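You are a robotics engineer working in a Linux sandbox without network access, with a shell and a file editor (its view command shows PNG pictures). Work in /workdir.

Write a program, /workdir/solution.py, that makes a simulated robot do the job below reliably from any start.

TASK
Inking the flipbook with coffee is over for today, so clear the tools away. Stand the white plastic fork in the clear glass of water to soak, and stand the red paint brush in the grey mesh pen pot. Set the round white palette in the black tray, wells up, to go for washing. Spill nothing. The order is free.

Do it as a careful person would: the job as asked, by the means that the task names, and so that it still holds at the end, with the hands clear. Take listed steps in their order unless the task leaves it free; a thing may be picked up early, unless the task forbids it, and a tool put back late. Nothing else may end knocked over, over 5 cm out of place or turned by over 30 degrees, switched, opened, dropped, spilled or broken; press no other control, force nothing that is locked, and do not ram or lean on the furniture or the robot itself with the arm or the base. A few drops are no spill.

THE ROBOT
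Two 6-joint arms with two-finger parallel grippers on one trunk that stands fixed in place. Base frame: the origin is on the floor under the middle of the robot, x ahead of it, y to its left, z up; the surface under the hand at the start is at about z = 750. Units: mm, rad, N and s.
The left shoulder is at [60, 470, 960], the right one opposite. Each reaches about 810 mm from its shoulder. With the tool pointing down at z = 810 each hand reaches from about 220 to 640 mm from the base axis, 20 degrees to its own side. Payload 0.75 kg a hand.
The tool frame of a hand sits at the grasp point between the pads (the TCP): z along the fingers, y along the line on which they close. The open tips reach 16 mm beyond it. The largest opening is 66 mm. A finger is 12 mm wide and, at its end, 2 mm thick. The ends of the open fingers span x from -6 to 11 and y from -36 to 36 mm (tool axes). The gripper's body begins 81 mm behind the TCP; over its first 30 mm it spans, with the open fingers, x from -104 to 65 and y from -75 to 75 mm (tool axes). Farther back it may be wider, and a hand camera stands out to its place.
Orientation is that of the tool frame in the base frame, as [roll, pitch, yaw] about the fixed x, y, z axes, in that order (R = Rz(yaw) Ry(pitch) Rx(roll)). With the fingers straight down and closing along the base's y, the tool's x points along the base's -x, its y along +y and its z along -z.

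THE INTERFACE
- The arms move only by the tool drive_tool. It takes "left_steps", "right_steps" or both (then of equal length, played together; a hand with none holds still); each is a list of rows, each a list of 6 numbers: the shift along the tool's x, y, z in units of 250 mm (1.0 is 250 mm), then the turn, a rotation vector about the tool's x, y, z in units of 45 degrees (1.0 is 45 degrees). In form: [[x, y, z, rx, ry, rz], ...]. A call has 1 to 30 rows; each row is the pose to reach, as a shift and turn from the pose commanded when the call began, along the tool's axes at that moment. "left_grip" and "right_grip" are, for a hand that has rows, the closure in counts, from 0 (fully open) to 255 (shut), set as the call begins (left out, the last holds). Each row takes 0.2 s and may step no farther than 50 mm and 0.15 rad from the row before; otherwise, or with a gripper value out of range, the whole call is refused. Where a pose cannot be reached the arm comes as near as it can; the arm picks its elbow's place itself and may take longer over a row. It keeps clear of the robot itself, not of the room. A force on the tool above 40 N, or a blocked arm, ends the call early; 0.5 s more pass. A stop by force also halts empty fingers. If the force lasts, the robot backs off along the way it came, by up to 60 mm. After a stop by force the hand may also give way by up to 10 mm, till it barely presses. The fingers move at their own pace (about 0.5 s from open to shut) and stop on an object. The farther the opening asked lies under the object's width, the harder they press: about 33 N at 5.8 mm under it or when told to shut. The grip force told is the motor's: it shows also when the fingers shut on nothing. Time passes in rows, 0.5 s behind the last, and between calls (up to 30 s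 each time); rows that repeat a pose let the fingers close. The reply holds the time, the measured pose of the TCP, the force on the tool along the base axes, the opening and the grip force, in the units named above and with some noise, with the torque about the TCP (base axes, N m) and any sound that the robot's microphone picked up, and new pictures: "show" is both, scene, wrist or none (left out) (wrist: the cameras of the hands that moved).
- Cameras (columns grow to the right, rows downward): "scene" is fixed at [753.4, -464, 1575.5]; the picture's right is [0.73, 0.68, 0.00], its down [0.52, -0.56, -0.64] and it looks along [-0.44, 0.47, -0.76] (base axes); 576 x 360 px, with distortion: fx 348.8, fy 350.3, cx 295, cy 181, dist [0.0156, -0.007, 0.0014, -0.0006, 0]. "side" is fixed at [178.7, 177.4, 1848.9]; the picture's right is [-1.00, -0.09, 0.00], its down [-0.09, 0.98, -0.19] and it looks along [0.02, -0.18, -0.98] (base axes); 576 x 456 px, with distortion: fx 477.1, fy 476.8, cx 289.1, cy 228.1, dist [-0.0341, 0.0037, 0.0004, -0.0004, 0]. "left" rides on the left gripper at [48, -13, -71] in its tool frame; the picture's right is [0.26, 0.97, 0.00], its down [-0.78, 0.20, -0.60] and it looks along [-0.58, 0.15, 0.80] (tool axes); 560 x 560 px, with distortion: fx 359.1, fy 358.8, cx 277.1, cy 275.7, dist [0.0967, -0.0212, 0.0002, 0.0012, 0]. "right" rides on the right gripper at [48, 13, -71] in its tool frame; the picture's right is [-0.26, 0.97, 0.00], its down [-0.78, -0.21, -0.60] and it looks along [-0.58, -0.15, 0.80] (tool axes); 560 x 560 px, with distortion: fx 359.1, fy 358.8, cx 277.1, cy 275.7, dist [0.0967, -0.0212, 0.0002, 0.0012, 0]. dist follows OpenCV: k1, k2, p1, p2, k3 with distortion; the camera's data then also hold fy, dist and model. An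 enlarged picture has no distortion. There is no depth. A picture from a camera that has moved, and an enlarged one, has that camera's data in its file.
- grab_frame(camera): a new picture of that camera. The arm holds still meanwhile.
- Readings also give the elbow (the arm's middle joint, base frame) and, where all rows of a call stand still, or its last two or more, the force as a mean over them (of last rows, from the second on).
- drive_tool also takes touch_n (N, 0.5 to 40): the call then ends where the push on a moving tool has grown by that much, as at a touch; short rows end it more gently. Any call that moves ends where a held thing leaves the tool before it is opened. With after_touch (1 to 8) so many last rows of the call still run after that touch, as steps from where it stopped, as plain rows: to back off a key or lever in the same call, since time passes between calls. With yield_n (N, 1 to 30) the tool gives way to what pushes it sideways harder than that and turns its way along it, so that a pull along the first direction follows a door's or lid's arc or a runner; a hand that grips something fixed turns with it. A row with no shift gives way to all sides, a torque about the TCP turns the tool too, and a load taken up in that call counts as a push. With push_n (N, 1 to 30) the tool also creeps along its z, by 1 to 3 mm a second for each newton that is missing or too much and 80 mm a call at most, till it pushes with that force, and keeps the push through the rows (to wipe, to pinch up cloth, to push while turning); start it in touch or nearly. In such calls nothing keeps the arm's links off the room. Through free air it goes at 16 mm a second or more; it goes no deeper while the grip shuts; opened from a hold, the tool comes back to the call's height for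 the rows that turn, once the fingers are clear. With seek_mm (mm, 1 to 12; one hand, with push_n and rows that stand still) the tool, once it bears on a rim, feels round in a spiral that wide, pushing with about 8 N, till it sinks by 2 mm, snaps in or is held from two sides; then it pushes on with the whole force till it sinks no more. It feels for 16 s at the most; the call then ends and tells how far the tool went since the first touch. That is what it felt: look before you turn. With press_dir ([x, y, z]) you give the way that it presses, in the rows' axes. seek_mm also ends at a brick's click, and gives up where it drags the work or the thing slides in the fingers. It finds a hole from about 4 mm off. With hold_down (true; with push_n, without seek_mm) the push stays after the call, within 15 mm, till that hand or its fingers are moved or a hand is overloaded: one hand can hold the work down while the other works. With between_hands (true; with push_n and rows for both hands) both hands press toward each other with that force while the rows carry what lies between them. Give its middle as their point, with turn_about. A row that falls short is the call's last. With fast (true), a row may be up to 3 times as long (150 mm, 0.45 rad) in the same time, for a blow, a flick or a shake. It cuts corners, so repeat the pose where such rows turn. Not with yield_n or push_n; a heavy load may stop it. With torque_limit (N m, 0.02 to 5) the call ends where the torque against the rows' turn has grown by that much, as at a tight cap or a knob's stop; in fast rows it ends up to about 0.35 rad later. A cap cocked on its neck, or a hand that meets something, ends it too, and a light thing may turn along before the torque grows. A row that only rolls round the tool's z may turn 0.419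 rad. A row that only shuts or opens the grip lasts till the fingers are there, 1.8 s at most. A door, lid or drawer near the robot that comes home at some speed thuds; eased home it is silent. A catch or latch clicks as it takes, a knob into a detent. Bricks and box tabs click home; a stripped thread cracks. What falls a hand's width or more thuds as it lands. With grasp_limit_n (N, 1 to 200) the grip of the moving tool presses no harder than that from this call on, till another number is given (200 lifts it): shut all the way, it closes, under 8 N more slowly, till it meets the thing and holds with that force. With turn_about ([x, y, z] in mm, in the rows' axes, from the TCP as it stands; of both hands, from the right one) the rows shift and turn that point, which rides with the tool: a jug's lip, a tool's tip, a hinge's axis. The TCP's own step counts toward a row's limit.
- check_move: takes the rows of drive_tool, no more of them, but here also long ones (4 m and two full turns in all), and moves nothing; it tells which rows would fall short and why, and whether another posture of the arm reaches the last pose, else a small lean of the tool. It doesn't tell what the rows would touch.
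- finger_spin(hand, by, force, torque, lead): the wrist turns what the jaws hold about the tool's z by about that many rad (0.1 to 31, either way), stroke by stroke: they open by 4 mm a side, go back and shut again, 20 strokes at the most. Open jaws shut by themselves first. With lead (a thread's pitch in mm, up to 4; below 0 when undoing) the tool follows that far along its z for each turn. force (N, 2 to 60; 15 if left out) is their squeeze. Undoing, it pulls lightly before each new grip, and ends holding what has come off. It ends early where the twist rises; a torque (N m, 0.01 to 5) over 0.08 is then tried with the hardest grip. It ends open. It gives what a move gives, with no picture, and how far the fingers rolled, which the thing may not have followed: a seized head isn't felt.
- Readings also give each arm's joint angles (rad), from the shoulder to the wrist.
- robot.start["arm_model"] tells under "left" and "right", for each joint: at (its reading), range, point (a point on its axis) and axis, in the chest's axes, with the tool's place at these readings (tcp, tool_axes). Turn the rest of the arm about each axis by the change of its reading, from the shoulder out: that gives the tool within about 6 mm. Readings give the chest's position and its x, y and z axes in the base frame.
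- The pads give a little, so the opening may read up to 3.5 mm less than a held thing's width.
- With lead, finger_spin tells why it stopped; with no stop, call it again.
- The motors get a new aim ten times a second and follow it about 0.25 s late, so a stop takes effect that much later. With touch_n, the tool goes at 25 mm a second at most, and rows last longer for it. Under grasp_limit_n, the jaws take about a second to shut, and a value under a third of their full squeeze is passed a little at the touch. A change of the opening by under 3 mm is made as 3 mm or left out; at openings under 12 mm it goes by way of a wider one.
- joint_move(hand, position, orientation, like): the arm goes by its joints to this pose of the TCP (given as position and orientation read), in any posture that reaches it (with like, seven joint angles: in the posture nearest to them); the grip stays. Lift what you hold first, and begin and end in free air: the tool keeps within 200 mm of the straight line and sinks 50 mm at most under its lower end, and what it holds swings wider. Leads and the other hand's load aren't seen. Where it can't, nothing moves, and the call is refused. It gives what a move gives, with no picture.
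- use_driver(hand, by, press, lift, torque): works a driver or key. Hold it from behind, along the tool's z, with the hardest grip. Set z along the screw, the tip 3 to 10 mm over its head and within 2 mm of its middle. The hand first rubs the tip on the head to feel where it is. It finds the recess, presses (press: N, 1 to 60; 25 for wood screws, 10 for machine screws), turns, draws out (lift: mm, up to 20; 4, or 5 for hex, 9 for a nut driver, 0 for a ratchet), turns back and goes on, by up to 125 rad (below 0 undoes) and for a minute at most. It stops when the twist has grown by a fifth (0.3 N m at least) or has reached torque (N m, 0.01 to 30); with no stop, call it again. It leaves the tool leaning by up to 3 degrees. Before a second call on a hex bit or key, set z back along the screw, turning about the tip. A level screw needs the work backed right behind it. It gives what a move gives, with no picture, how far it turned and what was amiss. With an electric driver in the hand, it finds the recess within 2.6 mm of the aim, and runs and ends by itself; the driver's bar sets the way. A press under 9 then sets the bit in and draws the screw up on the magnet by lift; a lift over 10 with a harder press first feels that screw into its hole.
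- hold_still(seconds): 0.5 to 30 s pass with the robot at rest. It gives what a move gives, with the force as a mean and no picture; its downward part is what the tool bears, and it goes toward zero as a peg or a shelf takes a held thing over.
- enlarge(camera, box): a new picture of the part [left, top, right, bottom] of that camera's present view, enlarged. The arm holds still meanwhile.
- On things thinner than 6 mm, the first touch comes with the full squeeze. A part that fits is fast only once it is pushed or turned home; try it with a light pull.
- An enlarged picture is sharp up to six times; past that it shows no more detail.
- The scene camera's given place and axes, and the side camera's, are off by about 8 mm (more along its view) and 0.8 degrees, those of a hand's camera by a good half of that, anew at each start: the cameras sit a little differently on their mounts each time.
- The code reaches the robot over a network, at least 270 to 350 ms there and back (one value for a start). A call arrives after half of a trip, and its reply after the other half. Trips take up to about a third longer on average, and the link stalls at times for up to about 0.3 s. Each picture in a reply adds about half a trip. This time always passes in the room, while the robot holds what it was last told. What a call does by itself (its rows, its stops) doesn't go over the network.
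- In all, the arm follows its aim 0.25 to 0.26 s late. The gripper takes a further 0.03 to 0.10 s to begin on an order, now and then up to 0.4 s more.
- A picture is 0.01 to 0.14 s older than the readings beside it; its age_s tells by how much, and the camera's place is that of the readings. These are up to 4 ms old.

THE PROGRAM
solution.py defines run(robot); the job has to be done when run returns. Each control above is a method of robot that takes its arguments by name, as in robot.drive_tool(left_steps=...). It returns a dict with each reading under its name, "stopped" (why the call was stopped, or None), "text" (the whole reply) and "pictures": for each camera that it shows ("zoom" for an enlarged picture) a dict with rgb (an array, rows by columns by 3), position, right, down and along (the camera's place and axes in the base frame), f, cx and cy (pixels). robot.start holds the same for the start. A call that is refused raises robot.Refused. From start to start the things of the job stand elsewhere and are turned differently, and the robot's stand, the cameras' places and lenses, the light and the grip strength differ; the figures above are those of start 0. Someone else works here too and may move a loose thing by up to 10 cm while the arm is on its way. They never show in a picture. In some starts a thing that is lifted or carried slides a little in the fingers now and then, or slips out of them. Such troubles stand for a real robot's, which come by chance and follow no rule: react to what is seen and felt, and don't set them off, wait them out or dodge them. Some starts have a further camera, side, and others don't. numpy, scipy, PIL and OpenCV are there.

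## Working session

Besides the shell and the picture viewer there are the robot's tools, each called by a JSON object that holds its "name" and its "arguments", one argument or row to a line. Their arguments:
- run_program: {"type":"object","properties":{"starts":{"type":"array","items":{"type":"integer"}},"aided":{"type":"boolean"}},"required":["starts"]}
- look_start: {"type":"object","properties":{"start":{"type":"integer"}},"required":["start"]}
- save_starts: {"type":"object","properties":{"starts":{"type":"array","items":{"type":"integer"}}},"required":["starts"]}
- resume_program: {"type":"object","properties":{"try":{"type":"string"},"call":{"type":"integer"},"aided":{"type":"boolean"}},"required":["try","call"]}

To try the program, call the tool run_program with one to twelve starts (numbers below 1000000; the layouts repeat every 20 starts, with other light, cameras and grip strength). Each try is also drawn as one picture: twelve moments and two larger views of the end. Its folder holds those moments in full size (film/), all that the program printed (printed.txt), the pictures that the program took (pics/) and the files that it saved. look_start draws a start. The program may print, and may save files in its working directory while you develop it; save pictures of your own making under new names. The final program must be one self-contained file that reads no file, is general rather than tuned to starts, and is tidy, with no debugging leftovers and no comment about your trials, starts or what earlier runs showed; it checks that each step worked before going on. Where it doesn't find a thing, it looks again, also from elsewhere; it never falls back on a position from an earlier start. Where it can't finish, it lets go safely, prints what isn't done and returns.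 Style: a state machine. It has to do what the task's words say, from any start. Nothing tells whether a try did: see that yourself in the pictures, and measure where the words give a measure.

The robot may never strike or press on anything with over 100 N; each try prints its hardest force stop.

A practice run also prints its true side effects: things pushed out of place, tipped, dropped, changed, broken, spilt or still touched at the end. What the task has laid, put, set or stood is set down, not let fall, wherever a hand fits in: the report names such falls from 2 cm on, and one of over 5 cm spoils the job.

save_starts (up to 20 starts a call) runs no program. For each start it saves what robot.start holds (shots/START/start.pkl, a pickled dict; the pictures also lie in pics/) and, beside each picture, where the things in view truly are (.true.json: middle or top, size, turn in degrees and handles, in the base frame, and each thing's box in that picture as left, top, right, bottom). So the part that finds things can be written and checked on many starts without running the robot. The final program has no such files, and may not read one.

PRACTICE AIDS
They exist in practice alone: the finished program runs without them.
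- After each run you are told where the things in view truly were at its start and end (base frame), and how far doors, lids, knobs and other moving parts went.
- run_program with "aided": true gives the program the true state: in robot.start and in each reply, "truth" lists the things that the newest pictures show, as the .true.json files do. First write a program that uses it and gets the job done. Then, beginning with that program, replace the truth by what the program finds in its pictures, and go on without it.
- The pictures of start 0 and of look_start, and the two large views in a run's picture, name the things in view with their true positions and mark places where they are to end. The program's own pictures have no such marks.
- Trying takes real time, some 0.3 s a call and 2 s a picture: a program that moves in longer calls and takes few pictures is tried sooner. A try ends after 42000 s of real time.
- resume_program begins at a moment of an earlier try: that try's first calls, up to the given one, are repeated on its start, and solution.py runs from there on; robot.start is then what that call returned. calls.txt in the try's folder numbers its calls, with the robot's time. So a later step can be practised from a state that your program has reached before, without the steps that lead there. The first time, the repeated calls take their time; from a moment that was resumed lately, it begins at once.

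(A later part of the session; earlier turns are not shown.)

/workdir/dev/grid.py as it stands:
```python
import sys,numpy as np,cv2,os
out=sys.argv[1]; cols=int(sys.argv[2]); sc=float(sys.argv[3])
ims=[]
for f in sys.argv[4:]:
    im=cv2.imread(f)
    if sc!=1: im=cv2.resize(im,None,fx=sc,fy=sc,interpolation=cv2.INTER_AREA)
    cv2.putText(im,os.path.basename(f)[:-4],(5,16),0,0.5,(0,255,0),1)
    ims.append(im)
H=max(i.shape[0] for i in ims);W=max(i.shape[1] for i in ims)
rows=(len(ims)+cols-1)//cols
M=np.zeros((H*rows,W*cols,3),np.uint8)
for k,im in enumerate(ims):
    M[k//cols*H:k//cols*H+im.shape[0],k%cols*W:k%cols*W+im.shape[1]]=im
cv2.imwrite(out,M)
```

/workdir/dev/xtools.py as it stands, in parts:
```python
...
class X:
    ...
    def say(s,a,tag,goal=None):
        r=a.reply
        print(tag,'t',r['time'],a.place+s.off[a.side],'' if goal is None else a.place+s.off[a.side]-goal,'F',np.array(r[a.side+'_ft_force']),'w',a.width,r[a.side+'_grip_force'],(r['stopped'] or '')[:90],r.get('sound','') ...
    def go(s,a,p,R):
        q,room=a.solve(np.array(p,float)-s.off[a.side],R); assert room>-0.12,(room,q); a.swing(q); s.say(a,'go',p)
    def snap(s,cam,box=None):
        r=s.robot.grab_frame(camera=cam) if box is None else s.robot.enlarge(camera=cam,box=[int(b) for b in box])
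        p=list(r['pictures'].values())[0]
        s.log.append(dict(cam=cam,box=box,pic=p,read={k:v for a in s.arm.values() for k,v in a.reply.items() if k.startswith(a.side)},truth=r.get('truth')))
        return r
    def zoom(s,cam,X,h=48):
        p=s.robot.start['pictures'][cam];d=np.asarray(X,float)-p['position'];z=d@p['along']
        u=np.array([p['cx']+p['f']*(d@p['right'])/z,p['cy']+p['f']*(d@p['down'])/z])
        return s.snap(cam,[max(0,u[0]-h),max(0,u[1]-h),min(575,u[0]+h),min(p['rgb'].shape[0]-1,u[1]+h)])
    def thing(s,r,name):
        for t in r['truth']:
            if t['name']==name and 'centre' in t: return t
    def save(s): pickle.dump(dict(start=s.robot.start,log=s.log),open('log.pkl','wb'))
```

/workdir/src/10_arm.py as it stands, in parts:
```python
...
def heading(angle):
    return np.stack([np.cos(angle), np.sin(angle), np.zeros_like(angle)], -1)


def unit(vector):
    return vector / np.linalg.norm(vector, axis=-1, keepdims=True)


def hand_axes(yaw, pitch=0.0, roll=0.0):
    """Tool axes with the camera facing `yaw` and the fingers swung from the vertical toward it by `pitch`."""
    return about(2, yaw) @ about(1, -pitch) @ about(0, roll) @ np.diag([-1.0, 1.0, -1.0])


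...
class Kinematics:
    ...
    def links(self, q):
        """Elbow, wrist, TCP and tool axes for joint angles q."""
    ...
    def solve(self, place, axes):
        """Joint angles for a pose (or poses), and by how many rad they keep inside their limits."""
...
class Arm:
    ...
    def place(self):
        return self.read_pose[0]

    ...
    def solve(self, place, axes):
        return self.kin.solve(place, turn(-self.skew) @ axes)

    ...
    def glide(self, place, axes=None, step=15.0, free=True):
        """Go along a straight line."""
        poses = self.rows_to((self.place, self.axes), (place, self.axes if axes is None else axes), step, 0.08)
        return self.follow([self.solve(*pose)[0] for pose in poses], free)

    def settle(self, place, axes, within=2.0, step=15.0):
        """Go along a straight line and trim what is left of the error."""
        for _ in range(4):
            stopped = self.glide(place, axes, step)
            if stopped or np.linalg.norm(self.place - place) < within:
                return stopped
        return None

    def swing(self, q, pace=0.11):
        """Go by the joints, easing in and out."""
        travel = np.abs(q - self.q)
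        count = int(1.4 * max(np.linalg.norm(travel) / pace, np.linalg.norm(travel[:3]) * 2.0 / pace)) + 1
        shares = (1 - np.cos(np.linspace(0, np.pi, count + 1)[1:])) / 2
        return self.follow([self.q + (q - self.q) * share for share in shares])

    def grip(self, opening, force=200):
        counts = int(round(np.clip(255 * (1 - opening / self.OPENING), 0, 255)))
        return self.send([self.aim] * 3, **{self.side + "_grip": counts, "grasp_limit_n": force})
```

{"name": "run_program", "arguments": {
  "starts": [4],
  "aided": true
}}

```text
start 4: the program ran to its end; ended at 94 s after 47 calls; force stops 1, the hardest at 40 N; side effects: none; picture: runs/007_start4/film.png
truly, at the start (base frame, mm): stained plastic fork middle [430.0, -126.0, 756.0], turned -90.0 degrees; rinsing glass middle [327.0, -38.0, 796.0], turned 36.0 degrees; paint palette middle [553.0, -57.0, 757.0], turned -77.0 degrees; card tray top [370.0, 210.0, 754.0], turned -90.0 degrees; paint brush middle [470.0, -263.0, 753.0], turned -90.0 degrees; pen pot middle [261.0, -216.0, 799.0], turned 118.0 degrees; card tray middle [370.0, 210.0, 782.0], turned -90.0 degrees; small coffee jug middle [560.0, -260.0, 790.0], turned -65.0 degrees; paper napkin middle [470.0, -400.0, 750.0], its own corners [[393.0, -350.0, 750.0], [420.0, -477.0, 750.0], [547.0, -450.0, 751.0], [520.0, -323.0, 751.0]], 100% lying open; finished card middle [606.0, 187.0, 750.0], its own corners [[557.0, 263.0, 750.0], [558.0, 111.0, 750.0], [655.0, 111.0, 750.0], [653.0, 264.0, 750.0]], 100% lying open
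truly, at the end (base frame, mm): stained plastic fork middle [430.0, -126.0, 756.0], turned -90.0 degrees; rinsing glass middle [327.0, -38.0, 796.0], turned 36.0 degrees; paint palette middle [571.0, -37.0, 757.0], turned -74.0 degrees; card tray top [370.0, 210.0, 754.0], turned -90.0 degrees; paint brush middle [470.0, -263.0, 753.0], turned -90.0 degrees; pen pot middle [261.0, -216.0, 799.0], turned 118.0 degrees; small coffee jug middle [560.0, -260.0, 790.0], turned -65.0 degrees; paper napkin middle [470.0, -400.0, 750.0], its own corners [[393.0, -350.0, 750.0], [420.0, -477.0, 750.0], [547.0, -450.0, 751.0], [520.0, -323.0, 751.0]], 100% lying open; pencil sketch card middle [736.0, 58.0, 750.0], its own corners [[684.0, 131.0, 750.0], [692.0, -21.0, 750.0], [788.0, -16.0, 750.0], [780.0, 136.0, 750.0]], 100% lying open; finished card middle [606.0, 187.0, 750.0], its own corners [[557.0, 263.0, 750.0], [558.0, 111.0, 750.0], [655.0, 111.0, 750.0], [653.0, 264.0, 750.0]], 100% lying open; pencil middle [350.0, 562.0, 754.0], turned -90.0 degrees; card tray middle [370.0, 210.0, 782.0], turned -90.0 degrees; half-inked card middle [520.0, 450.0, 759.0], its own corners [[472.0, 526.0, 759.0], [472.0, 374.0, 759.0], [568.0, 374.0, 759.0], [568.0, 526.0, 759.0]], 100% lying open; pencil sketch card middle [722.0, 225.0, 750.0], its own corners [[677.0, 303.0, 750.0], [671.0, 150.0, 750.0], [768.0, 147.0, 750.0], [773.0, 299.0, 750.0]], 100% lying open; light pad middle [525.0, 470.0, 754.0], turned -90.0 degrees; eraser middle [470.0, 640.0, 755.0], turned -20.0 degrees
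truly, parts that move: light pad power key slides from 0 (shut) to 2 (open) mm: -0 at the start, -0 to -0 on the way, -0 at the end; key lamp switch turns from -8 (shut) to 8 (open) degrees: 8 at the start, 8 to 8 on the way, 8 at the end; dial turns from 0 (shut) to 355 (open) degrees: 0 at the start, 0 to 0 on the way, 0 at the end
.0 20.6  
  down t 22.6 [ 467.1 -130.9  770.8] [ 1.5 -0.5 14.8] F [0.4 0.1 0.3] w 0.0 0.1 stopped in row 11 (right hand): the force on the tool passed its limit at 40 N (the readin 
    [553.0, -57.0, 757.0] 0 -77.0
  up t 25.0 [ 466.1 -129.2  828.1] [ 0.5  1.2 -1.9] F [-1.3 -1.  -9. ] w 0.0 0.0  
go t 30.0 [541.  -65.5 832.5] [-1.2  0.6  2.5] F [-23.2 -19.6   0.5] w 0.0 0.1  
over 220 10 t 32.9 [543.3 -66.8 795.1] [ 1.1 -0.7  0.1] F [-14.7 -11.7   3.4] w 0.0 0.1  
  down t 36.0 [547.  -63.8 772. ] [ 4.8  2.3 16. ] F [-9.2 -8.4 15. ] w 0.0 0.0  
    [557.0, -54.0, 757.0] 0 -77.0
  up t 38.5 [542.8 -66.9 826.2] [ 0.6 -0.8 -3.8] F [-4.1 -3.4 -7.5] w 0.0 0.1  
go t 40.7 [527.9 -78.9 830.8] [1.1 0.  0.8] F [23.  18.7 -2.8] w 0.0 0.0  
over 220 30 t 43.6 [528.  -79.6 794.9] [ 1.2 -0.7 -0.1] F [-19.9 -17.9   2.4] w 0.0 0.0  
  down t 46.7 [532.7 -74.  784.3] [ 5.9  4.9 28.3] F [-9.2 -8.3 22.7] w 0.0 0.1  
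    [564.0, -47.0, 757.0] 0 -77.0
  up t 49.2 [524.8 -80.9 826. ] [-2. -2. -4.] F [-0.8 -0.5 -8.6] w 0.0 0.0  
go t 50.8 [516.4 -85.3 831.4] [-0.5  2.   1.4] F [20.4 16.8 -3.7] w 0.0 0.0  
over 220 43 t 56.2 [516.8 -87.4 793.9] [-0.1 -0.1 -1.1] F [18.4 15.8 -4.1] w 0.0 0.1  
  down t 59.2 [519.8 -85.9 771.9] [ 2.9  1.4 15.9] F [-11.9 -10.2  16.5] w 0.0 0.0  
    [564.0, -48.0, 757.0] 0 -76.0
  up t 61.8 [516.  -88.2 828.9] [-0.9 -0.9 -1.1] F [ 3.2  2.1 -7.5] w 0.0 0.1  
go t 63.6 [502.5 -99.9 829.7] [-0.6 -1.  -0.3] F [19.  15.5 -4.4] w 0.0 0.2  
over 220 61 t 67.8 [503.4 -99.5 796. ] [ 0.3 -0.6  1. ] F [-2.8 -3.9 -7.7] w 0.0 0.1  
  down t 71.0 [508.6 -93.2 775.2] [ 5.5  5.7 19.2] F [-10.8  -9.5  18.8] w 0.0 0.2  
    [547.0, -58.0, 810.0] 51 -63.0
  up t 73.5 [504.1 -98.5 827.7] [ 1.   0.4 -2.3] F [-2.9 -2.6 -8. ] w 0.0 0.1  
go t 75.0 [ 515.5 -110.2  830.6] [-2.   1.2  0.6] F [-14.1  -9.8   1.1] w 0.0 0.0  
over 238 61 t 77.9 [ 518.8 -111.2  794.6] [ 1.3  0.2 -0.4] F [3.  3.9 5.1] w 0.0 0.1  
  down t 80.9 [ 524.  -106.3  772.6] [ 6.5  5.1 16.6] F [ 6.   3.7 17.2] w 0.0 0.0  
    [562.0, -48.0, 799.0] 40 -67.0
  up t 83.5 [ 517.7 -113.1  825.8] [ 0.2 -1.7 -4.2] F [-0.2  0.2 -8.8] w 0.0 0.1  
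go t 85.1 [ 510.  -121.   829.1] [-0.1  2.3 -0.9] F [12.  10.5 -6.4] w 0.0 0.1  
over 238 75 t 88.0 [ 509.4 -122.8  793.6] [-0.7  0.5 -1.4] F [0.2 0.1 5.3] w 0.0 0.1  
  down t 91.1 [ 510.  -120.7  770.6] [-0.1  2.6 14.6] F [-15.6 -12.9  22.8] w 0.0 0.3  
    [571.0, -37.0, 757.0] 0 -74.0
  up t 93.6 [ 509.  -124.   828.1] [-1.1 -0.7 -1.9] F [-3.5 -2.4 -8.2] w 0.0 0.1
```

```bash
cd /workdir; python3 dev/grid.py dev/g2.png 3 1 $(ls runs/007_start4/pics/*zoom.png | tail -6); head -8 runs/007_start4/printed.txt | cut -c1-200
```

```text
go t 11.6 [ 258.6  472.4 1080.3] [-1.4  2.4  0.3] F [11.2 -1.6  6.7] w 66.0 0.1  
go t 17.8 [ 465.3 -132.5  825.7] [-0.3 -2.1 -4.3] F [-12.2 -11.4   2.4] w 0.0 20.8  
over 220 110 t 19.5 [ 464.6 -129.9  794.2] [-1.   0.5 -0.8] F [4.7 2.1 4.9] w 0.0 20.6  
  down t 22.6 [ 467.1 -130.9  770.8] [ 1.5 -0.5 14.8] F [0.4 0.1 0.3] w 0.0 0.1 stopped in row 11 (right hand): the force on the tool passed its limit at 40 N (the readin 
    [553.0, -57.0, 757.0] 0 -77.0
  up t 25.0 [ 466.1 -129.2  828.1] [ 0.5  1.2 -1.9] F [-1.3 -1.  -9. ] w 0.0 0.0  
go t 30.0 [541.  -65.5 832.5] [-1.2  0.6  2.5] F [-23.2 -19.6   0.5] w 0.0 0.1  
over 220 10 t 32.9 [543.3 -66.8 795.1] [ 1.1 -0.7  0.1] F [-14.7 -11.7   3.4] w 0.0 0.1  
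```

View /workdir/dev/g2.png

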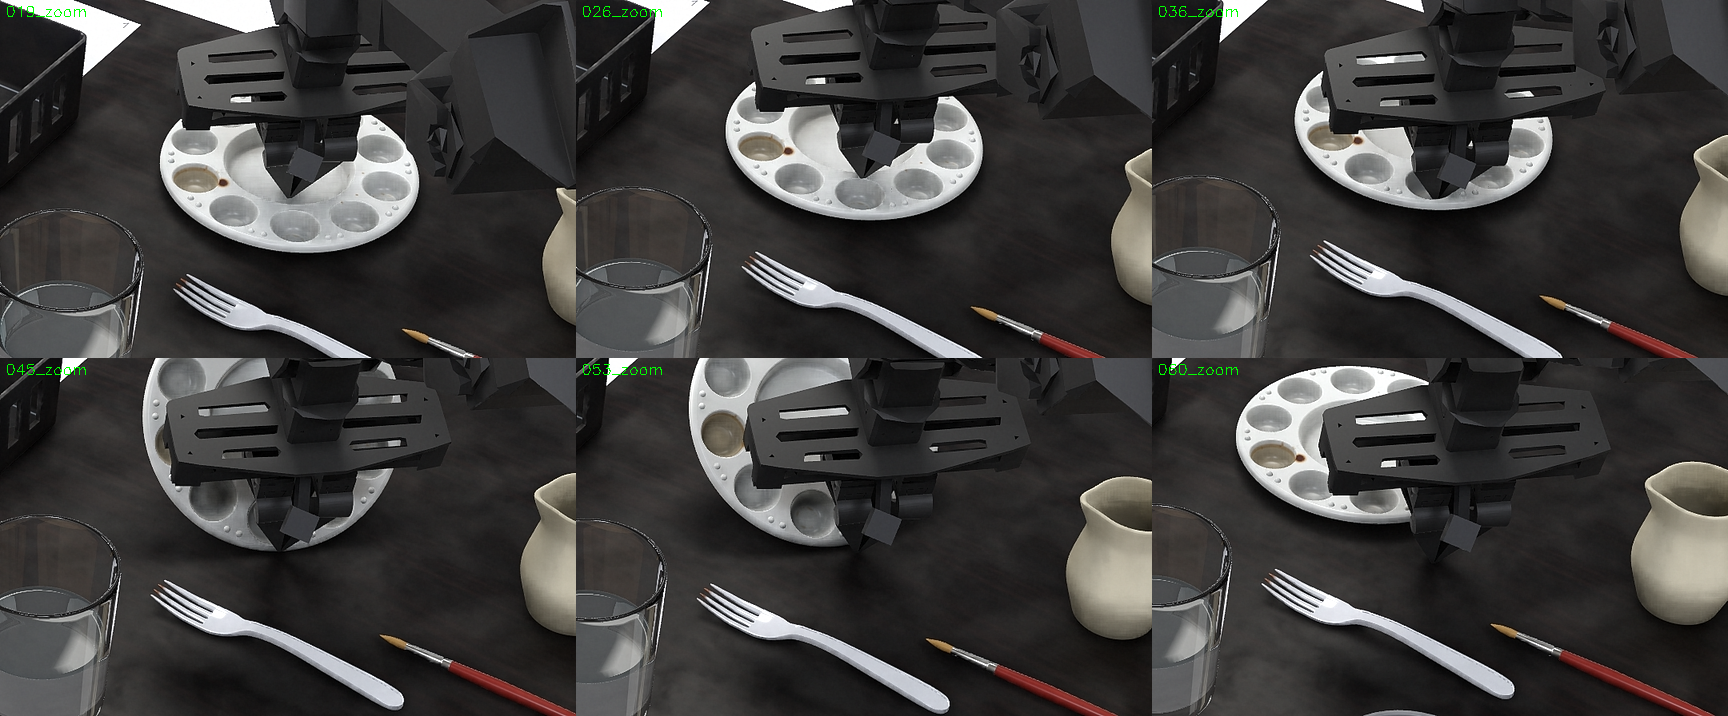

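```bash
cd /workdir
cat src/10_arm.py dev/xtools.py - > solution.py <<'E'

def run(robot):
    x=X(robot,{'right':([-3.3,-.6,3.8],[4,-3,0.])})
    L,a=x.arm['left'],x.arm['right']; off=x.off['right']
    x.go(L,[260,470,1080],hand_axes(0.))
    rad=np.radians
    c=np.array([553,-57.,0])
    for pitch,lift,force in((15,3,200),(30,3,200),(38,3,200),(15,0,200),(15,7,200),(30,3,15)):
        best=None
        for yaw in range(-40,120,5):
            for sg in(1,-1):
                R=hand_axes(rad(yaw),rad(pitch)); u=R[:,1]*sg
                p=c+u*57.5-R[:,2]*[14,14,0]
                q,room=a.solve(p+[0,0,770]-off,R)
                d=np.linalg.norm(a.kin.links(q)[1]-a.kin.shoulder)
                if sg==-1 and(best is None or d<best[0]): best=d,yaw,p,R
        d,yaw,p,R=best; low=16*np.cos(rad(pitch))+6*np.sin(rad(pitch))
        print('== pitch',pitch,'lift',lift,'force',force,'yaw',yaw,'span',round(d))
        a.swing(a.solve(p+[0,0,840]-off,R)[0]); a.grip(66)
        a.settle(p+[0,0,774+low]-off,R)
        a.glide(p+[0,0,747+low]-off,R,step=3,free=False); x.say(a,'  down',p+[0,0,747+low])
        z=a.place[2]
        a.settle(np.r_[(p-off)[:2],z+lift],R,within=1.5,step=2) if lift else a.glide(np.r_[(p-off)[:2],z],R,free=False)
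        x.say(a,'  eased',p+[0,0,z])
        a.grip(0,force); x.say(a,'  shut'); zg=a.place[2]
        t=x.thing(x.zoom('scene',c+[0,0,770]),'paint palette'); print('   ',t['centre'],t['tilt'],t['yaw'])
        a.glide(p+[0,0,zg+25]-off,R,step=5); x.say(a,'  up')
        t=x.thing(x.zoom('scene',c+[0,0,790]),'paint palette'); print('   ',t['centre'],t['tilt'],t['yaw'])
        for k in range(2):
            a.glide(p+[0,25,zg+45]-off,R,step=30); a.glide(p+[0,-10,zg+25]-off,R,step=30)
        x.say(a,'  shaken')
        t=x.thing(x.snap('right'),'paint palette'); print('   ',t['centre'],t['tilt'],t['yaw'])
        a.glide(p+[0,0,zg+20]-off,R,step=5); a.glide(p+[0,0,zg]-off,R,step=3,free=False); a.grip(66)
        a.glide(p+[0,0,840]-off,R)
        t=x.thing(x.snap('right'),'paint palette'); print('   ',t['centre'],t['tilt'],t['yaw']); c=np.array(t['centre'])*[1,1,0]
    x.save()
E
```

```text
(no output)
```

{"name": "run_program", "arguments": {
  "starts": [4],
  "aided": true
}}

```text
start 4: the program ran to its end; ended at 223 s after 134 calls; force stops 1, the hardest at 40 N; side effects: none; picture: runs/008_start4/film.png
truly, at the start (base frame, mm): stained plastic fork middle [430.0, -126.0, 756.0], turned -90.0 degrees; rinsing glass middle [327.0, -38.0, 796.0], turned 36.0 degrees; paint palette middle [553.0, -57.0, 757.0], turned -77.0 degrees; card tray top [370.0, 210.0, 754.0], turned -90.0 degrees; paint brush middle [470.0, -263.0, 753.0], turned -90.0 degrees; pen pot middle [261.0, -216.0, 799.0], turned 118.0 degrees; card tray middle [370.0, 210.0, 782.0], turned -90.0 degrees; small coffee jug middle [560.0, -260.0, 790.0], turned -65.0 degrees; paper napkin middle [470.0, -400.0, 750.0], its own corners [[393.0, -350.0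, 750.0], [420.0, -477.0, 750.0], [547.0, -450.0, 751.0], [520.0, -323.0, 751.0]], 100% lying open; finished card middle [606.0, 187.0, 750.0], its own corners [[557.0, 263.0, 750.0], [558.0, 111.0, 750.0], [655.0, 111.0, 750.0], [653.0, 264.0, 750.0]], 100% lying open
truly, at the end (base frame, mm): stained plastic fork middle [430.0, -126.0, 756.0], turned -90.0 degrees; rinsing glass middle [327.0, -38.0, 796.0], turned 36.0 degrees; paint palette middle [537.0, 49.0, 757.0], turned -58.0 degrees; card tray top [348.0, 246.0, 754.0], turned -89.0 degrees; paint brush middle [470.0, -263.0, 753.0], turned -90.0 degrees; pen pot middle [261.0, -216.0, 799.0], turned 118.0 degrees; pencil sketch card middle [736.0, 58.0, 750.0], its own corners [[684.0, 131.0, 750.0], [692.0, -21.0, 750.0], [788.0, -16.0, 750.0], [780.0, 136.0, 750.0]], 100% lying open; small coffee jug middle [560.0, -260.0, 790.0], turned -65.0 degrees; finished card middle [606.0, 187.0, 750.0], its own corners [[557.0, 263.0, 750.0], [558.0, 111.0, 750.0], [655.0, 111.0, 750.0], [653.0, 264.0, 750.0]], 100% lying open; pencil sketch card middle [722.0, 225.0, 750.0], its own corners [[677.0, 303.0, 750.0], [671.0, 150.0, 750.0], [768.0, 147.0, 750.0], [773.0, 299.0, 750.0]], 100% lying open; card tray middle [348.0, 246.0, 783.0], turned -89.0 degrees; pencil middle [350.0, 562.0, 754.0], turned -90.0 degrees; key lamp switch middle [854.0, -10.0, 1055.0], turned to 8.0 degrees (shut -8.0, open 8.0); paper napkin middle [470.0, -400.0, 750.0], its own corners [[393.0, -350.0, 750.0], [420.0, -477.0, 750.0], [547.0, -450.0, 751.0], [520.0, -323.0, 751.0]], 100% lying open; pencil sketch card middle [835.0, 235.0, 750.0], its own corners [[785.0, 310.0, 750.0], [789.0, 157.0, 750.0], [885.0, 160.0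, 750.0], [881.0, 312.0, 750.0]], 100% lying open; dial middle [875.0, -290.0, 798.0], turned to 0.0 degrees (shut 0.0, open 355.0)
truly, parts that move: light pad power key slides from 0 (shut) to 2 (open) mm: -0 at the start, -0 to -0 on the way, -0 at the end; dial turns from 0 (shut) to 355 (open) degrees: 0 at the start, 0 to 0 on the way, 0 at the end; key lamp switch turns from -8 (shut) to 8 (open) degrees: 8 at the start, 8 to 8 on the way, 8 at the end; desk fan speed dial turns from 0 (shut) to 120 (open) degrees: 0 at the start, 0 to 0 on the way, 0 at the end
.5] w 40.9 27.0  
    [566.0, -21.0, 760.0] 0 -75.0
  up t 68.7 [574.9 -85.4 799. ]  F [17.9 15.7 -9.5] w 40.9 26.5  
    [564.0, -23.0, 780.0] 0 -74.0
  shaken t 75.0 [572.9 -96.4 797.5]  F [20.5 19.1 -7.2] w 40.9 27.2  
    [562.0, -34.0, 778.0] 1 -74.0
    [565.0, -23.0, 757.0] 0 -74.0
== pitch 38 lift 3 force 200 yaw 20 span 529
  down t 93.5 [579.9 -78.8 771.9] [3.3 1.2 8.6] F [-12.5 -12.    9.5] w 66.0 0.0  
  eased t 99.6 [578.9 -78.9 778.1] [2.3 1.1 6.2] F [ 5.   4.6 -7.7] w 66.0 0.2  
  shut t 101.2 [579.8 -78.3 779.3]  F [ 5.1  5.1 -2.2] w 40.5 27.6  
    [564.0, -14.0, 758.0] 0 -75.0
  up t 104.0 [574.9 -81.6 800.7]  F [ 9.2  7.9 -8.7] w 40.5 27.0  
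    [560.0, -18.0, 778.0] 1 -75.0
  shaken t 110.2 [576.  -88.7 802.7]  F [17.5 16.9 -7.9] w 40.5 27.1  
    [561.0, -25.0, 780.0] 1 -75.0
    [561.0, -14.0, 757.0] 0 -75.0
== pitch 15 lift 0 force 200 yaw -5 span 593
  down t 130.0 [556.8 -71.1 770.3] [ 4.4 -0.1  6.3] F [4.  3.6 8.5] w 65.8 0.1  
  eased t 131.2 [553.9 -71.7 770.7] [ 1.5 -0.7  0.4] F [22.6 18.5 -6.3] w 66.0 0.1  
  shut t 132.9 [552.9 -70.4 772.1]  F [27.4 24.5  0. ] w 40.7 27.0  
    [555.0, -11.0, 757.0] 0 -70.0
  up t 135.6 [551.7 -71.3 793.4]  F [-5.4 -5.  -8. ] w 40.5 26.2  
    [553.0, -12.0, 778.0] 2 -69.0
  shaken t 142.5 [544.5 -81.5 775.6]  F [25.1 24.5 -0.6] w 40.7 26.5  
    [544.0, -22.0, 759.0] 2 -69.0
    [553.0, -8.0, 757.0] 0 -69.0
== pitch 15 lift 7 force 200 yaw 0 span 591
  down t 160.0 [550.9 -62.5 770.4] [1.5 3.  6.4] F [-12.2 -12.2   6.4] w 65.5 0.0  
  eased t 166.2 [549.1 -65.2 780. ] [-0.3  0.3  9.6] F [-7.4 -7.1 -5.8] w 65.5 0.1  
  shut t 167.8 [549.3 -64.6 781.7]  F [-4.6 -4.6  0.4] w 39.8 26.7  
    [552.0, -5.0, 757.0] 0 -68.0
  up t 170.6 [547.8 -66.2 801.3]  F [ 1.8  1.4 -7.9] w 39.8 25.9  
    [550.0, -7.0, 777.0] 1 -67.0
  shaken t 177.0 [547.1 -76.5 797.4]  F [24.8 22.6 -4. ] w 0.0 20.4  
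    [550.0, -2.0, 757.0] 0 -68.0
    [550.0, 18.0, 757.0] 0 -65.0
== pitch 30 lift 3 force 15 yaw 20 span 567
  down t 196.2 [564.5 -38.1 772.2] [1.4 0.3 8.3] F [-11.7 -11.8   8.1] w 65.8 0.1  
  eased t 202.1 [563.4 -36.6 778.2] [0.3 1.8 6. ] F [-14.4 -14.9   5.4] w 65.8 0.1  
  shut t 204.8 [564.8 -37.2 777.9]  F [-15.8 -17.1   4.4] w 39.6 12.8  
    [549.0, 24.0, 757.0] 0 -66.0
  up t 207.6 [560.2 -40.1 794.8]  F [15.2 14.8 -8.4] w 39.6 12.7  
    [543.0, 20.0, 772.0] 1 -66.0
  shaken t 214.1 [564.1 -48.2 800.7]  F [21.7 21.6 -6.3] w 0.0 22.0  
    [535.0, 37.0, 757.0] 0 -58.0
    [537.0, 49.0, 757.0] 0 -58.0
```

```bash
cd /workdir; head -22 runs/008_start4/printed.txt | cut -c1-220; python3 dev/grid.py dev/g2.png 3 0.8 $(ls runs/008_start4/pics/*zoom.png | sed -n '2p;4p;6p') $(ls runs/008_start4/pics/*right.png | sed -n '2p;4p;6p')
```

```text
go t 11.6 [ 258.6  472.4 1080.3] [-1.4  2.4  0.3] F [11.2 -1.6  6.7] w 66.0 0.1  
== pitch 15 lift 3 force 200 yaw -5 span 559
  down t 24.5 [ 546.3 -110.6  770.3] [1.9 3.4 6.3] F [-20.  -17.1   6.5] w 66.0 0.1  
  eased t 30.3 [ 544.6 -113.4  774.8] [0.2 0.6 4.5] F [-17.3 -13.8   3.7] w 66.0 0.1  
  shut t 32.1 [ 544.8 -113.6  774.4]  F [-14.9 -12.4   3.7] w 8.1 26.7  
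    [568.0, -40.0, 757.0] 0 -78.0
  up t 34.9 [ 543.9 -113.7  797.3]  F [-5.7 -5.1 -6.5] w 7.6 26.6  
    [567.0, -41.0, 772.0] 6 -78.0
  shaken t 41.1 [ 542.5 -125.4  796.8]  F [22.7 19.4 -6.2] w 7.6 26.7  
    [566.0, -53.0, 769.0] 7 -78.0
    [567.0, -28.0, 757.0] 0 -75.0
== pitch 30 lift 3 force 200 yaw 15 span 548
  down t 60.0 [576.4 -84.1 771.6] [1.3 1.3 7.7] F [-14.6 -13.4   9.3] w 65.5 0.2  
  eased t 64.3 [575.3 -85.8 775.5] [ 0.2 -0.4  3.9] F [-3.2 -3.3 -6.9] w 65.5 0.1  
  shut t 65.9 [576.3 -83.8 778.1]  F [-6.3 -6.   0.5] w 40.9 27.0  
    [566.0, -21.0, 760.0] 0 -75.0
  up t 68.7 [574.9 -85.4 799. ]  F [17.9 15.7 -9.5] w 40.9 26.5  
    [564.0, -23.0, 780.0] 0 -74.0
  shaken t 75.0 [572.9 -96.4 797.5]  F [20.5 19.1 -7.2] w 40.9 27.2  
    [562.0, -34.0, 778.0] 1 -74.0
    [565.0, -23.0, 757.0] 0 -74.0
== pitch 38 lift 3 force 200 yaw 20 span 529
```

View /workdir/dev/g2.png

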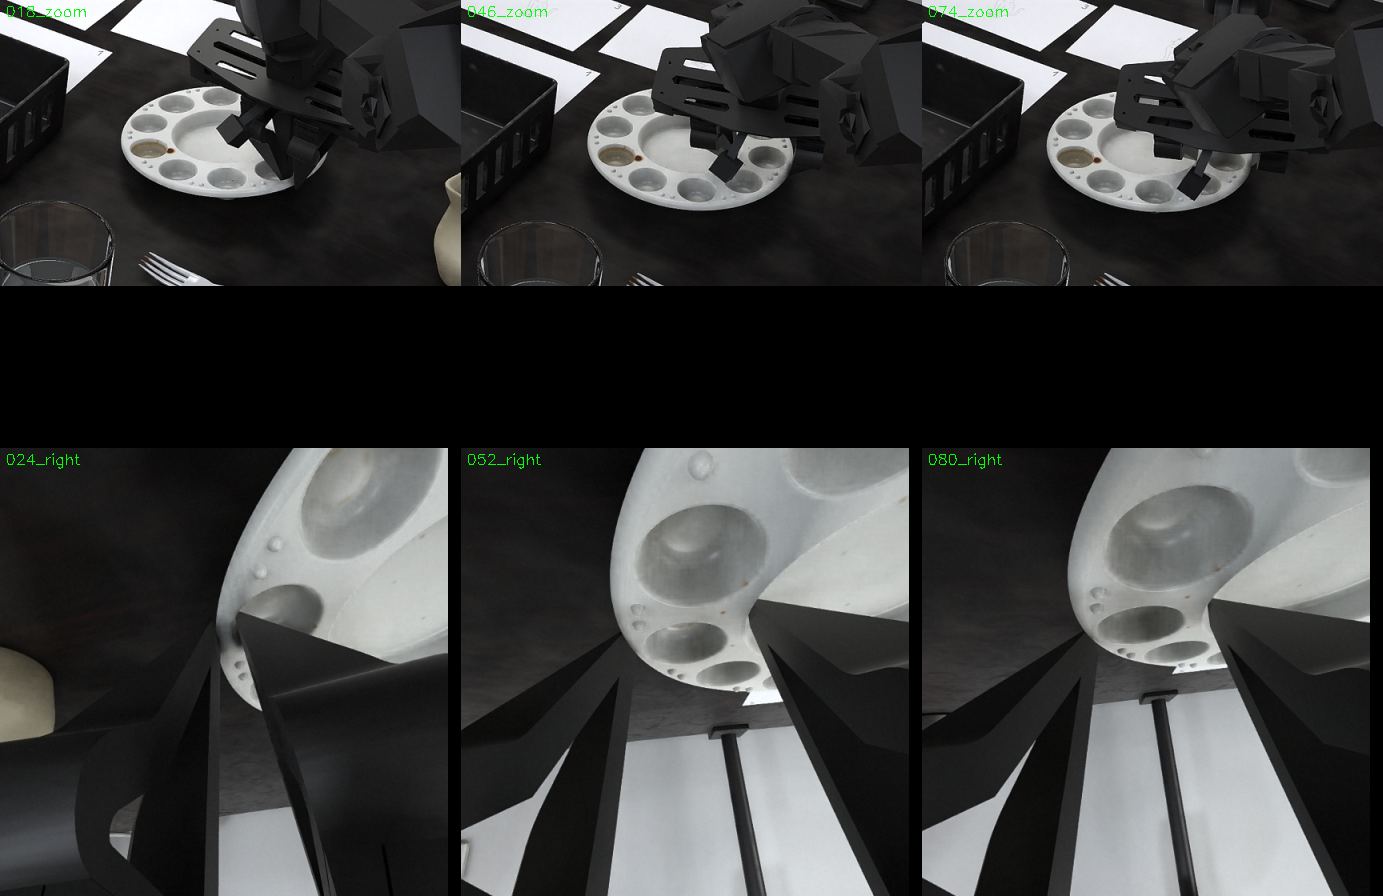

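```bash
cd /workdir
cat src/10_arm.py dev/xtools.py - > solution.py <<'E'

def run(robot):
    x=X(robot,{'right':([-3.3,-.6,3.8],[4,-1,0.])})
    L,a=x.arm['left'],x.arm['right']; off=x.off['right']
    x.go(L,[260,470,1080],hand_axes(0.))
    rad=np.radians
    for name,c,yaw,back,half,cup,floor,ryaw in(('stained plastic fork',[430,-126,753],90,48,76,[327,-38,0],765,-80),('paint brush',[470,-263,753.5],-90,33,92.5,[261,-216,0],757,150)):
        pitch=rad(20); R=hand_axes(rad(yaw),pitch); d=heading(rad(yaw))
        g=np.array(c)-d*back; pad=np.array([3,0,12.]); low=16*np.cos(pitch)+6*np.sin(pitch)
        p=(g-R@pad)*[1,1,0]
        x.go(a,p+[0,0,900],R); a.grip(36)
        a.settle(p+[0,0,840]-off,R); x.snap('right')
        a.settle(p+[0,0,770+low]-off,R); x.snap('right')
        a.glide(p+[0,0,747+low]-off,R,step=3,free=False); x.say(a,'  down',p+[0,0,747+low]); z=a.place[2]
        a.glide(p+[0,0,z]-off,R,free=False); x.say(a,'  eased')
        a.grip(0); x.say(a,'  shut')
        t=x.thing(x.zoom('scene',g),name); print('   ',t['centre'],t['tilt'],t['yaw'])
        a.glide(p+[0,0,z+25]-off,R,step=5); a.glide(p+[0,0,940]-off,R); x.say(a,'  up')
        t=x.thing(x.snap('right'),name); print('   ',t['centre'],t['tilt'],t['yaw'])
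        tip=pad+R.T@d*(back+half)
        R2=hand_axes(rad(ryaw),pitch-rad(70)); h=heading(rad(ryaw))
        T=np.array(cup)+[0,0,880.]
        x.go(a,T+h*90-R2@tip,R2); x.snap('right')
        a.settle(T-h*5-R2@tip-off,R2); x.say(a,'  over'); x.snap('right')
        t=x.thing(x.zoom('scene',T,70),name); print('   ',t['centre'],t['tilt'],t['yaw'],t['foot_top_z'],'expected',T-h*5-unit(R2@(tip-pad))*half)
        T=np.array(cup)+[0,0,floor+2.]+h*8
        a.glide(T+[0,0,40]-h*10-R2@tip-off,R2,step=8);a.glide(T-R2@tip-off,R2,step=5,free=False); x.say(a,'  in',T-R2@tip)
        t=x.thing(x.zoom('scene',T+[0,0,80],70),name); print('   ',t['centre'],t['tilt'],t['yaw'],t['foot_top_z'])
        a.grip(30); x.say(a,'  open')
        t=x.thing(x.zoom('scene',T+[0,0,80],70),name); print('   ',t['centre'],t['tilt'],t['yaw'],t['foot_top_z'])
        a.glide(a.place-R2[:,2]*50+[0,0,20],R2); a.glide(a.place+[0,0,60],R2)
        t=x.thing(x.zoom('scene',T+[0,0,80],70),name); print('   ',t['centre'],t['tilt'],t['yaw'],t['foot_top_z']); x.snap('right')
    x.save()
E
```

```text
(no output)
```

{"name": "run_program", "arguments": {
  "starts": [4],
  "aided": true
}}

```text
start 4: the program ran to its end; ended at 124 s after 64 calls; force stops 0; side effects: none; picture: runs/009_start4/film.png
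truly, at the start (base frame, mm): stained plastic fork middle [430.0, -126.0, 756.0], turned -90.0 degrees; rinsing glass middle [327.0, -38.0, 796.0], turned 36.0 degrees; paint palette middle [553.0, -57.0, 757.0], turned -77.0 degrees; card tray top [370.0, 210.0, 754.0], turned -90.0 degrees; paint brush middle [470.0, -263.0, 753.0], turned -90.0 degrees; pen pot middle [261.0, -216.0, 799.0], turned 118.0 degrees; card tray middle [370.0, 210.0, 782.0], turned -90.0 degrees; small coffee jug middle [560.0, -260.0, 790.0], turned -65.0 degrees; paper napkin middle [470.0, -400.0, 750.0], its own corners [[393.0, -350.0, 750.0], [420.0, -477.0, 750.0], [547.0, -450.0, 751.0], [520.0, -323.0, 751.0]], 100% lying open; finished card middle [606.0, 187.0, 750.0], its own corners [[557.0, 263.0, 750.0], [558.0, 111.0, 750.0], [655.0, 111.0, 750.0], [653.0, 264.0, 750.0]], 100% lying open
truly, at the end (base frame, mm): stained plastic fork middle [323.0, -21.0, 820.0], turned 101.0 degrees; rinsing glass middle [327.0, -38.0, 796.0], turned 36.0 degrees; paint palette middle [553.0, -57.0, 757.0], turned -77.0 degrees; card tray top [370.0, 210.0, 754.0], turned -90.0 degrees; paint brush middle [365.0, -233.0, 753.0], turned -61.0 degrees; pen pot middle [261.0, -216.0, 799.0], turned 118.0 degrees; pencil middle [350.0, 562.0, 754.0], turned -90.0 degrees; small coffee jug middle [560.0, -260.0, 790.0], turned -65.0 degrees; paper napkin middle [470.0, -400.0, 750.0], its own corners [[393.0, -350.0, 750.0], [420.0, -477.0, 750.0], [547.0, -450.0, 751.0], [520.0, -323.0, 751.0]], 100% lying open; half-inked card middle [520.0, 450.0, 759.0], its own corners [[472.0, 526.0, 759.0], [472.0, 374.0, 759.0], [568.0, 374.0, 759.0], [568.0, 526.0, 759.0]], 100% lying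 open; light pad middle [525.0, 470.0, 754.0], turned -90.0 degrees; eraser middle [470.0, 640.0, 755.0], turned -20.0 degrees; card tray middle [370.0, 210.0, 782.0], turned -90.0 degrees
truly, parts that move: light pad power key slides from 0 (shut) to 2 (open) mm: -0 at the start, -0 to -0 on the way, -0 at the end; desk fan vanes turns from 0 (shut) to 180 (open) degrees: 0 at the start, 0 to 0 on the way, 0 at the end; dial turns from 0 (shut) to 355 (open) degrees: 0 at the start, 0 to 0 on the way, 0 at the end
go t 11.6 [ 258.8  472.4 1080.1] [-1.2  2.4  0.1] F [11.2 -1.6  6.8] w 66.0 0.1  
go t 18.0 [ 429.8 -176.2  895.6] [-0.2 -0.9 -4.4] F [3.  2.3 6.4] w 66.0 0.0  
  down t 27.2 [ 431.5 -175.8  772.3] [ 1.5 -0.5  8.2] F [ 0.1 -2.5 19.4] w 37.3 2.9  
  eased t 28.4 [ 430.8 -175.8  772.2]  F [-7.3 -5.9  6. ] w 36.1 0.4  
  shut t 30.0 [ 430.2 -175.1  772.1]  F [-2.2 -2.2  4. ] w 11.3 26.9  
    [422.0, -124.0, 756.0] 2 -89.0
  up t 35.9 [ 428.7 -176.8  940.1]  F [-3.1 -0.5 -9.8] w 11.0 26.8  
    [425.0, -129.0, 921.0] 20 -92.0
go t 45.3 [ 338.6  -97.3 1004.2] [ 1.4 -1.5  2.3] F [12.9  7.3 -0.2] w 11.0 26.8  
  over t 52.2 [ 321.3   -1.5 1000.3]  F [-11.4 -11.6  -1.3] w 11.0 27.1  
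    [314.0, 0.0, 941.0] 73 101.0 [866.0, 1017.0] expected [321.6  -7.5 951.4]
  in t 58.8 [323.1 -15.5 891. ] [ 0.1 -0.4  2.1] F [1.7 1.2 5.5] w 11.0 27.0  
    [312.0, -14.0, 834.0] 74 101.0 [759.0, 910.0]
  open t 60.9 [323.1 -16.7 888.9]  F [2.9 2.9 4.3] w 30.1 0.0  
    [323.0, -21.0, 820.0] 51 101.0 [757.0, 883.0]
    [323.0, -21.0, 820.0] 51 101.0 [757.0, 883.0]
go t 72.1 [ 470.  -227.9  897.8] [ 0.   0.8 -2.2] F [-18.6 -13.3  -2. ] w 30.1 0.1  
  down t 81.2 [ 469.7 -227.9  766.6] [-0.3  0.8  2.5] F [4.2 3.1 8.9] w 35.9 0.0  
  eased t 82.4 [ 469.6 -228.   767. ]  F [16.1 13.2 -6.2] w 36.1 0.3  
  shut t 84.0 [ 468.9 -227.6  766.9]  F [17.2 12.2 -0.2] w 5.8 26.7  
    [469.0, -263.0, 753.0] 1 -89.0
  up t 89.8 [ 469.8 -226.9  939.3]  F [-2.2 -1.6 -9.9] w 5.3 26.6  
    [468.0, -257.0, 905.0] 26 -90.0
go t 102.7 [ 210.9 -189.6 1007.3] [ 0.3 -2.7  4. ] F [ 0.4 13.1 -0.4] w 5.3 27.2  
  over t 109.3 [ 293.1 -234.  1002.6]  F [-4.1 -9.6 -0.2] w 5.3 27.2  
    [316.0, -242.0, 968.0] 97 -34.0 [876.0, 1060.0] expected [ 292.7 -234.3  966.9]
  in t 116.5 [ 281.8 -227.5  881.1] [ 0.2  0.4 -1.2] F [0.4 4.3 5.4] w 5.3 27.5  
    [306.0, -234.0, 845.0] 97 -33.0 [753.0, 937.0]
  open t 118.6 [ 281.5 -227.6  880.1]  F [1.3 2.  3.5] w 30.1 0.0  
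    [365.0, -233.0, 753.0] 135 -61.0 [746.0, 760.0]
    [365.0, -233.0, 753.0] 135 -61.0 [746.0, 760.0]
```

```bash
cd /workdir; Z=($(ls runs/009_start4/pics/*zoom.png)); W=($(ls runs/009_start4/pics/*right.png)); python3 dev/grid.py dev/g2.png 4 0.7 ${Z[1]} ${Z[4]} ${Z[5]} ${Z[6]} ${W[2]} ${W[3]} ${W[4]} ${W[5]} ${W[8]} ${W[9]} ${W[10]} ${W[11]}
```

```text
(no output)
```

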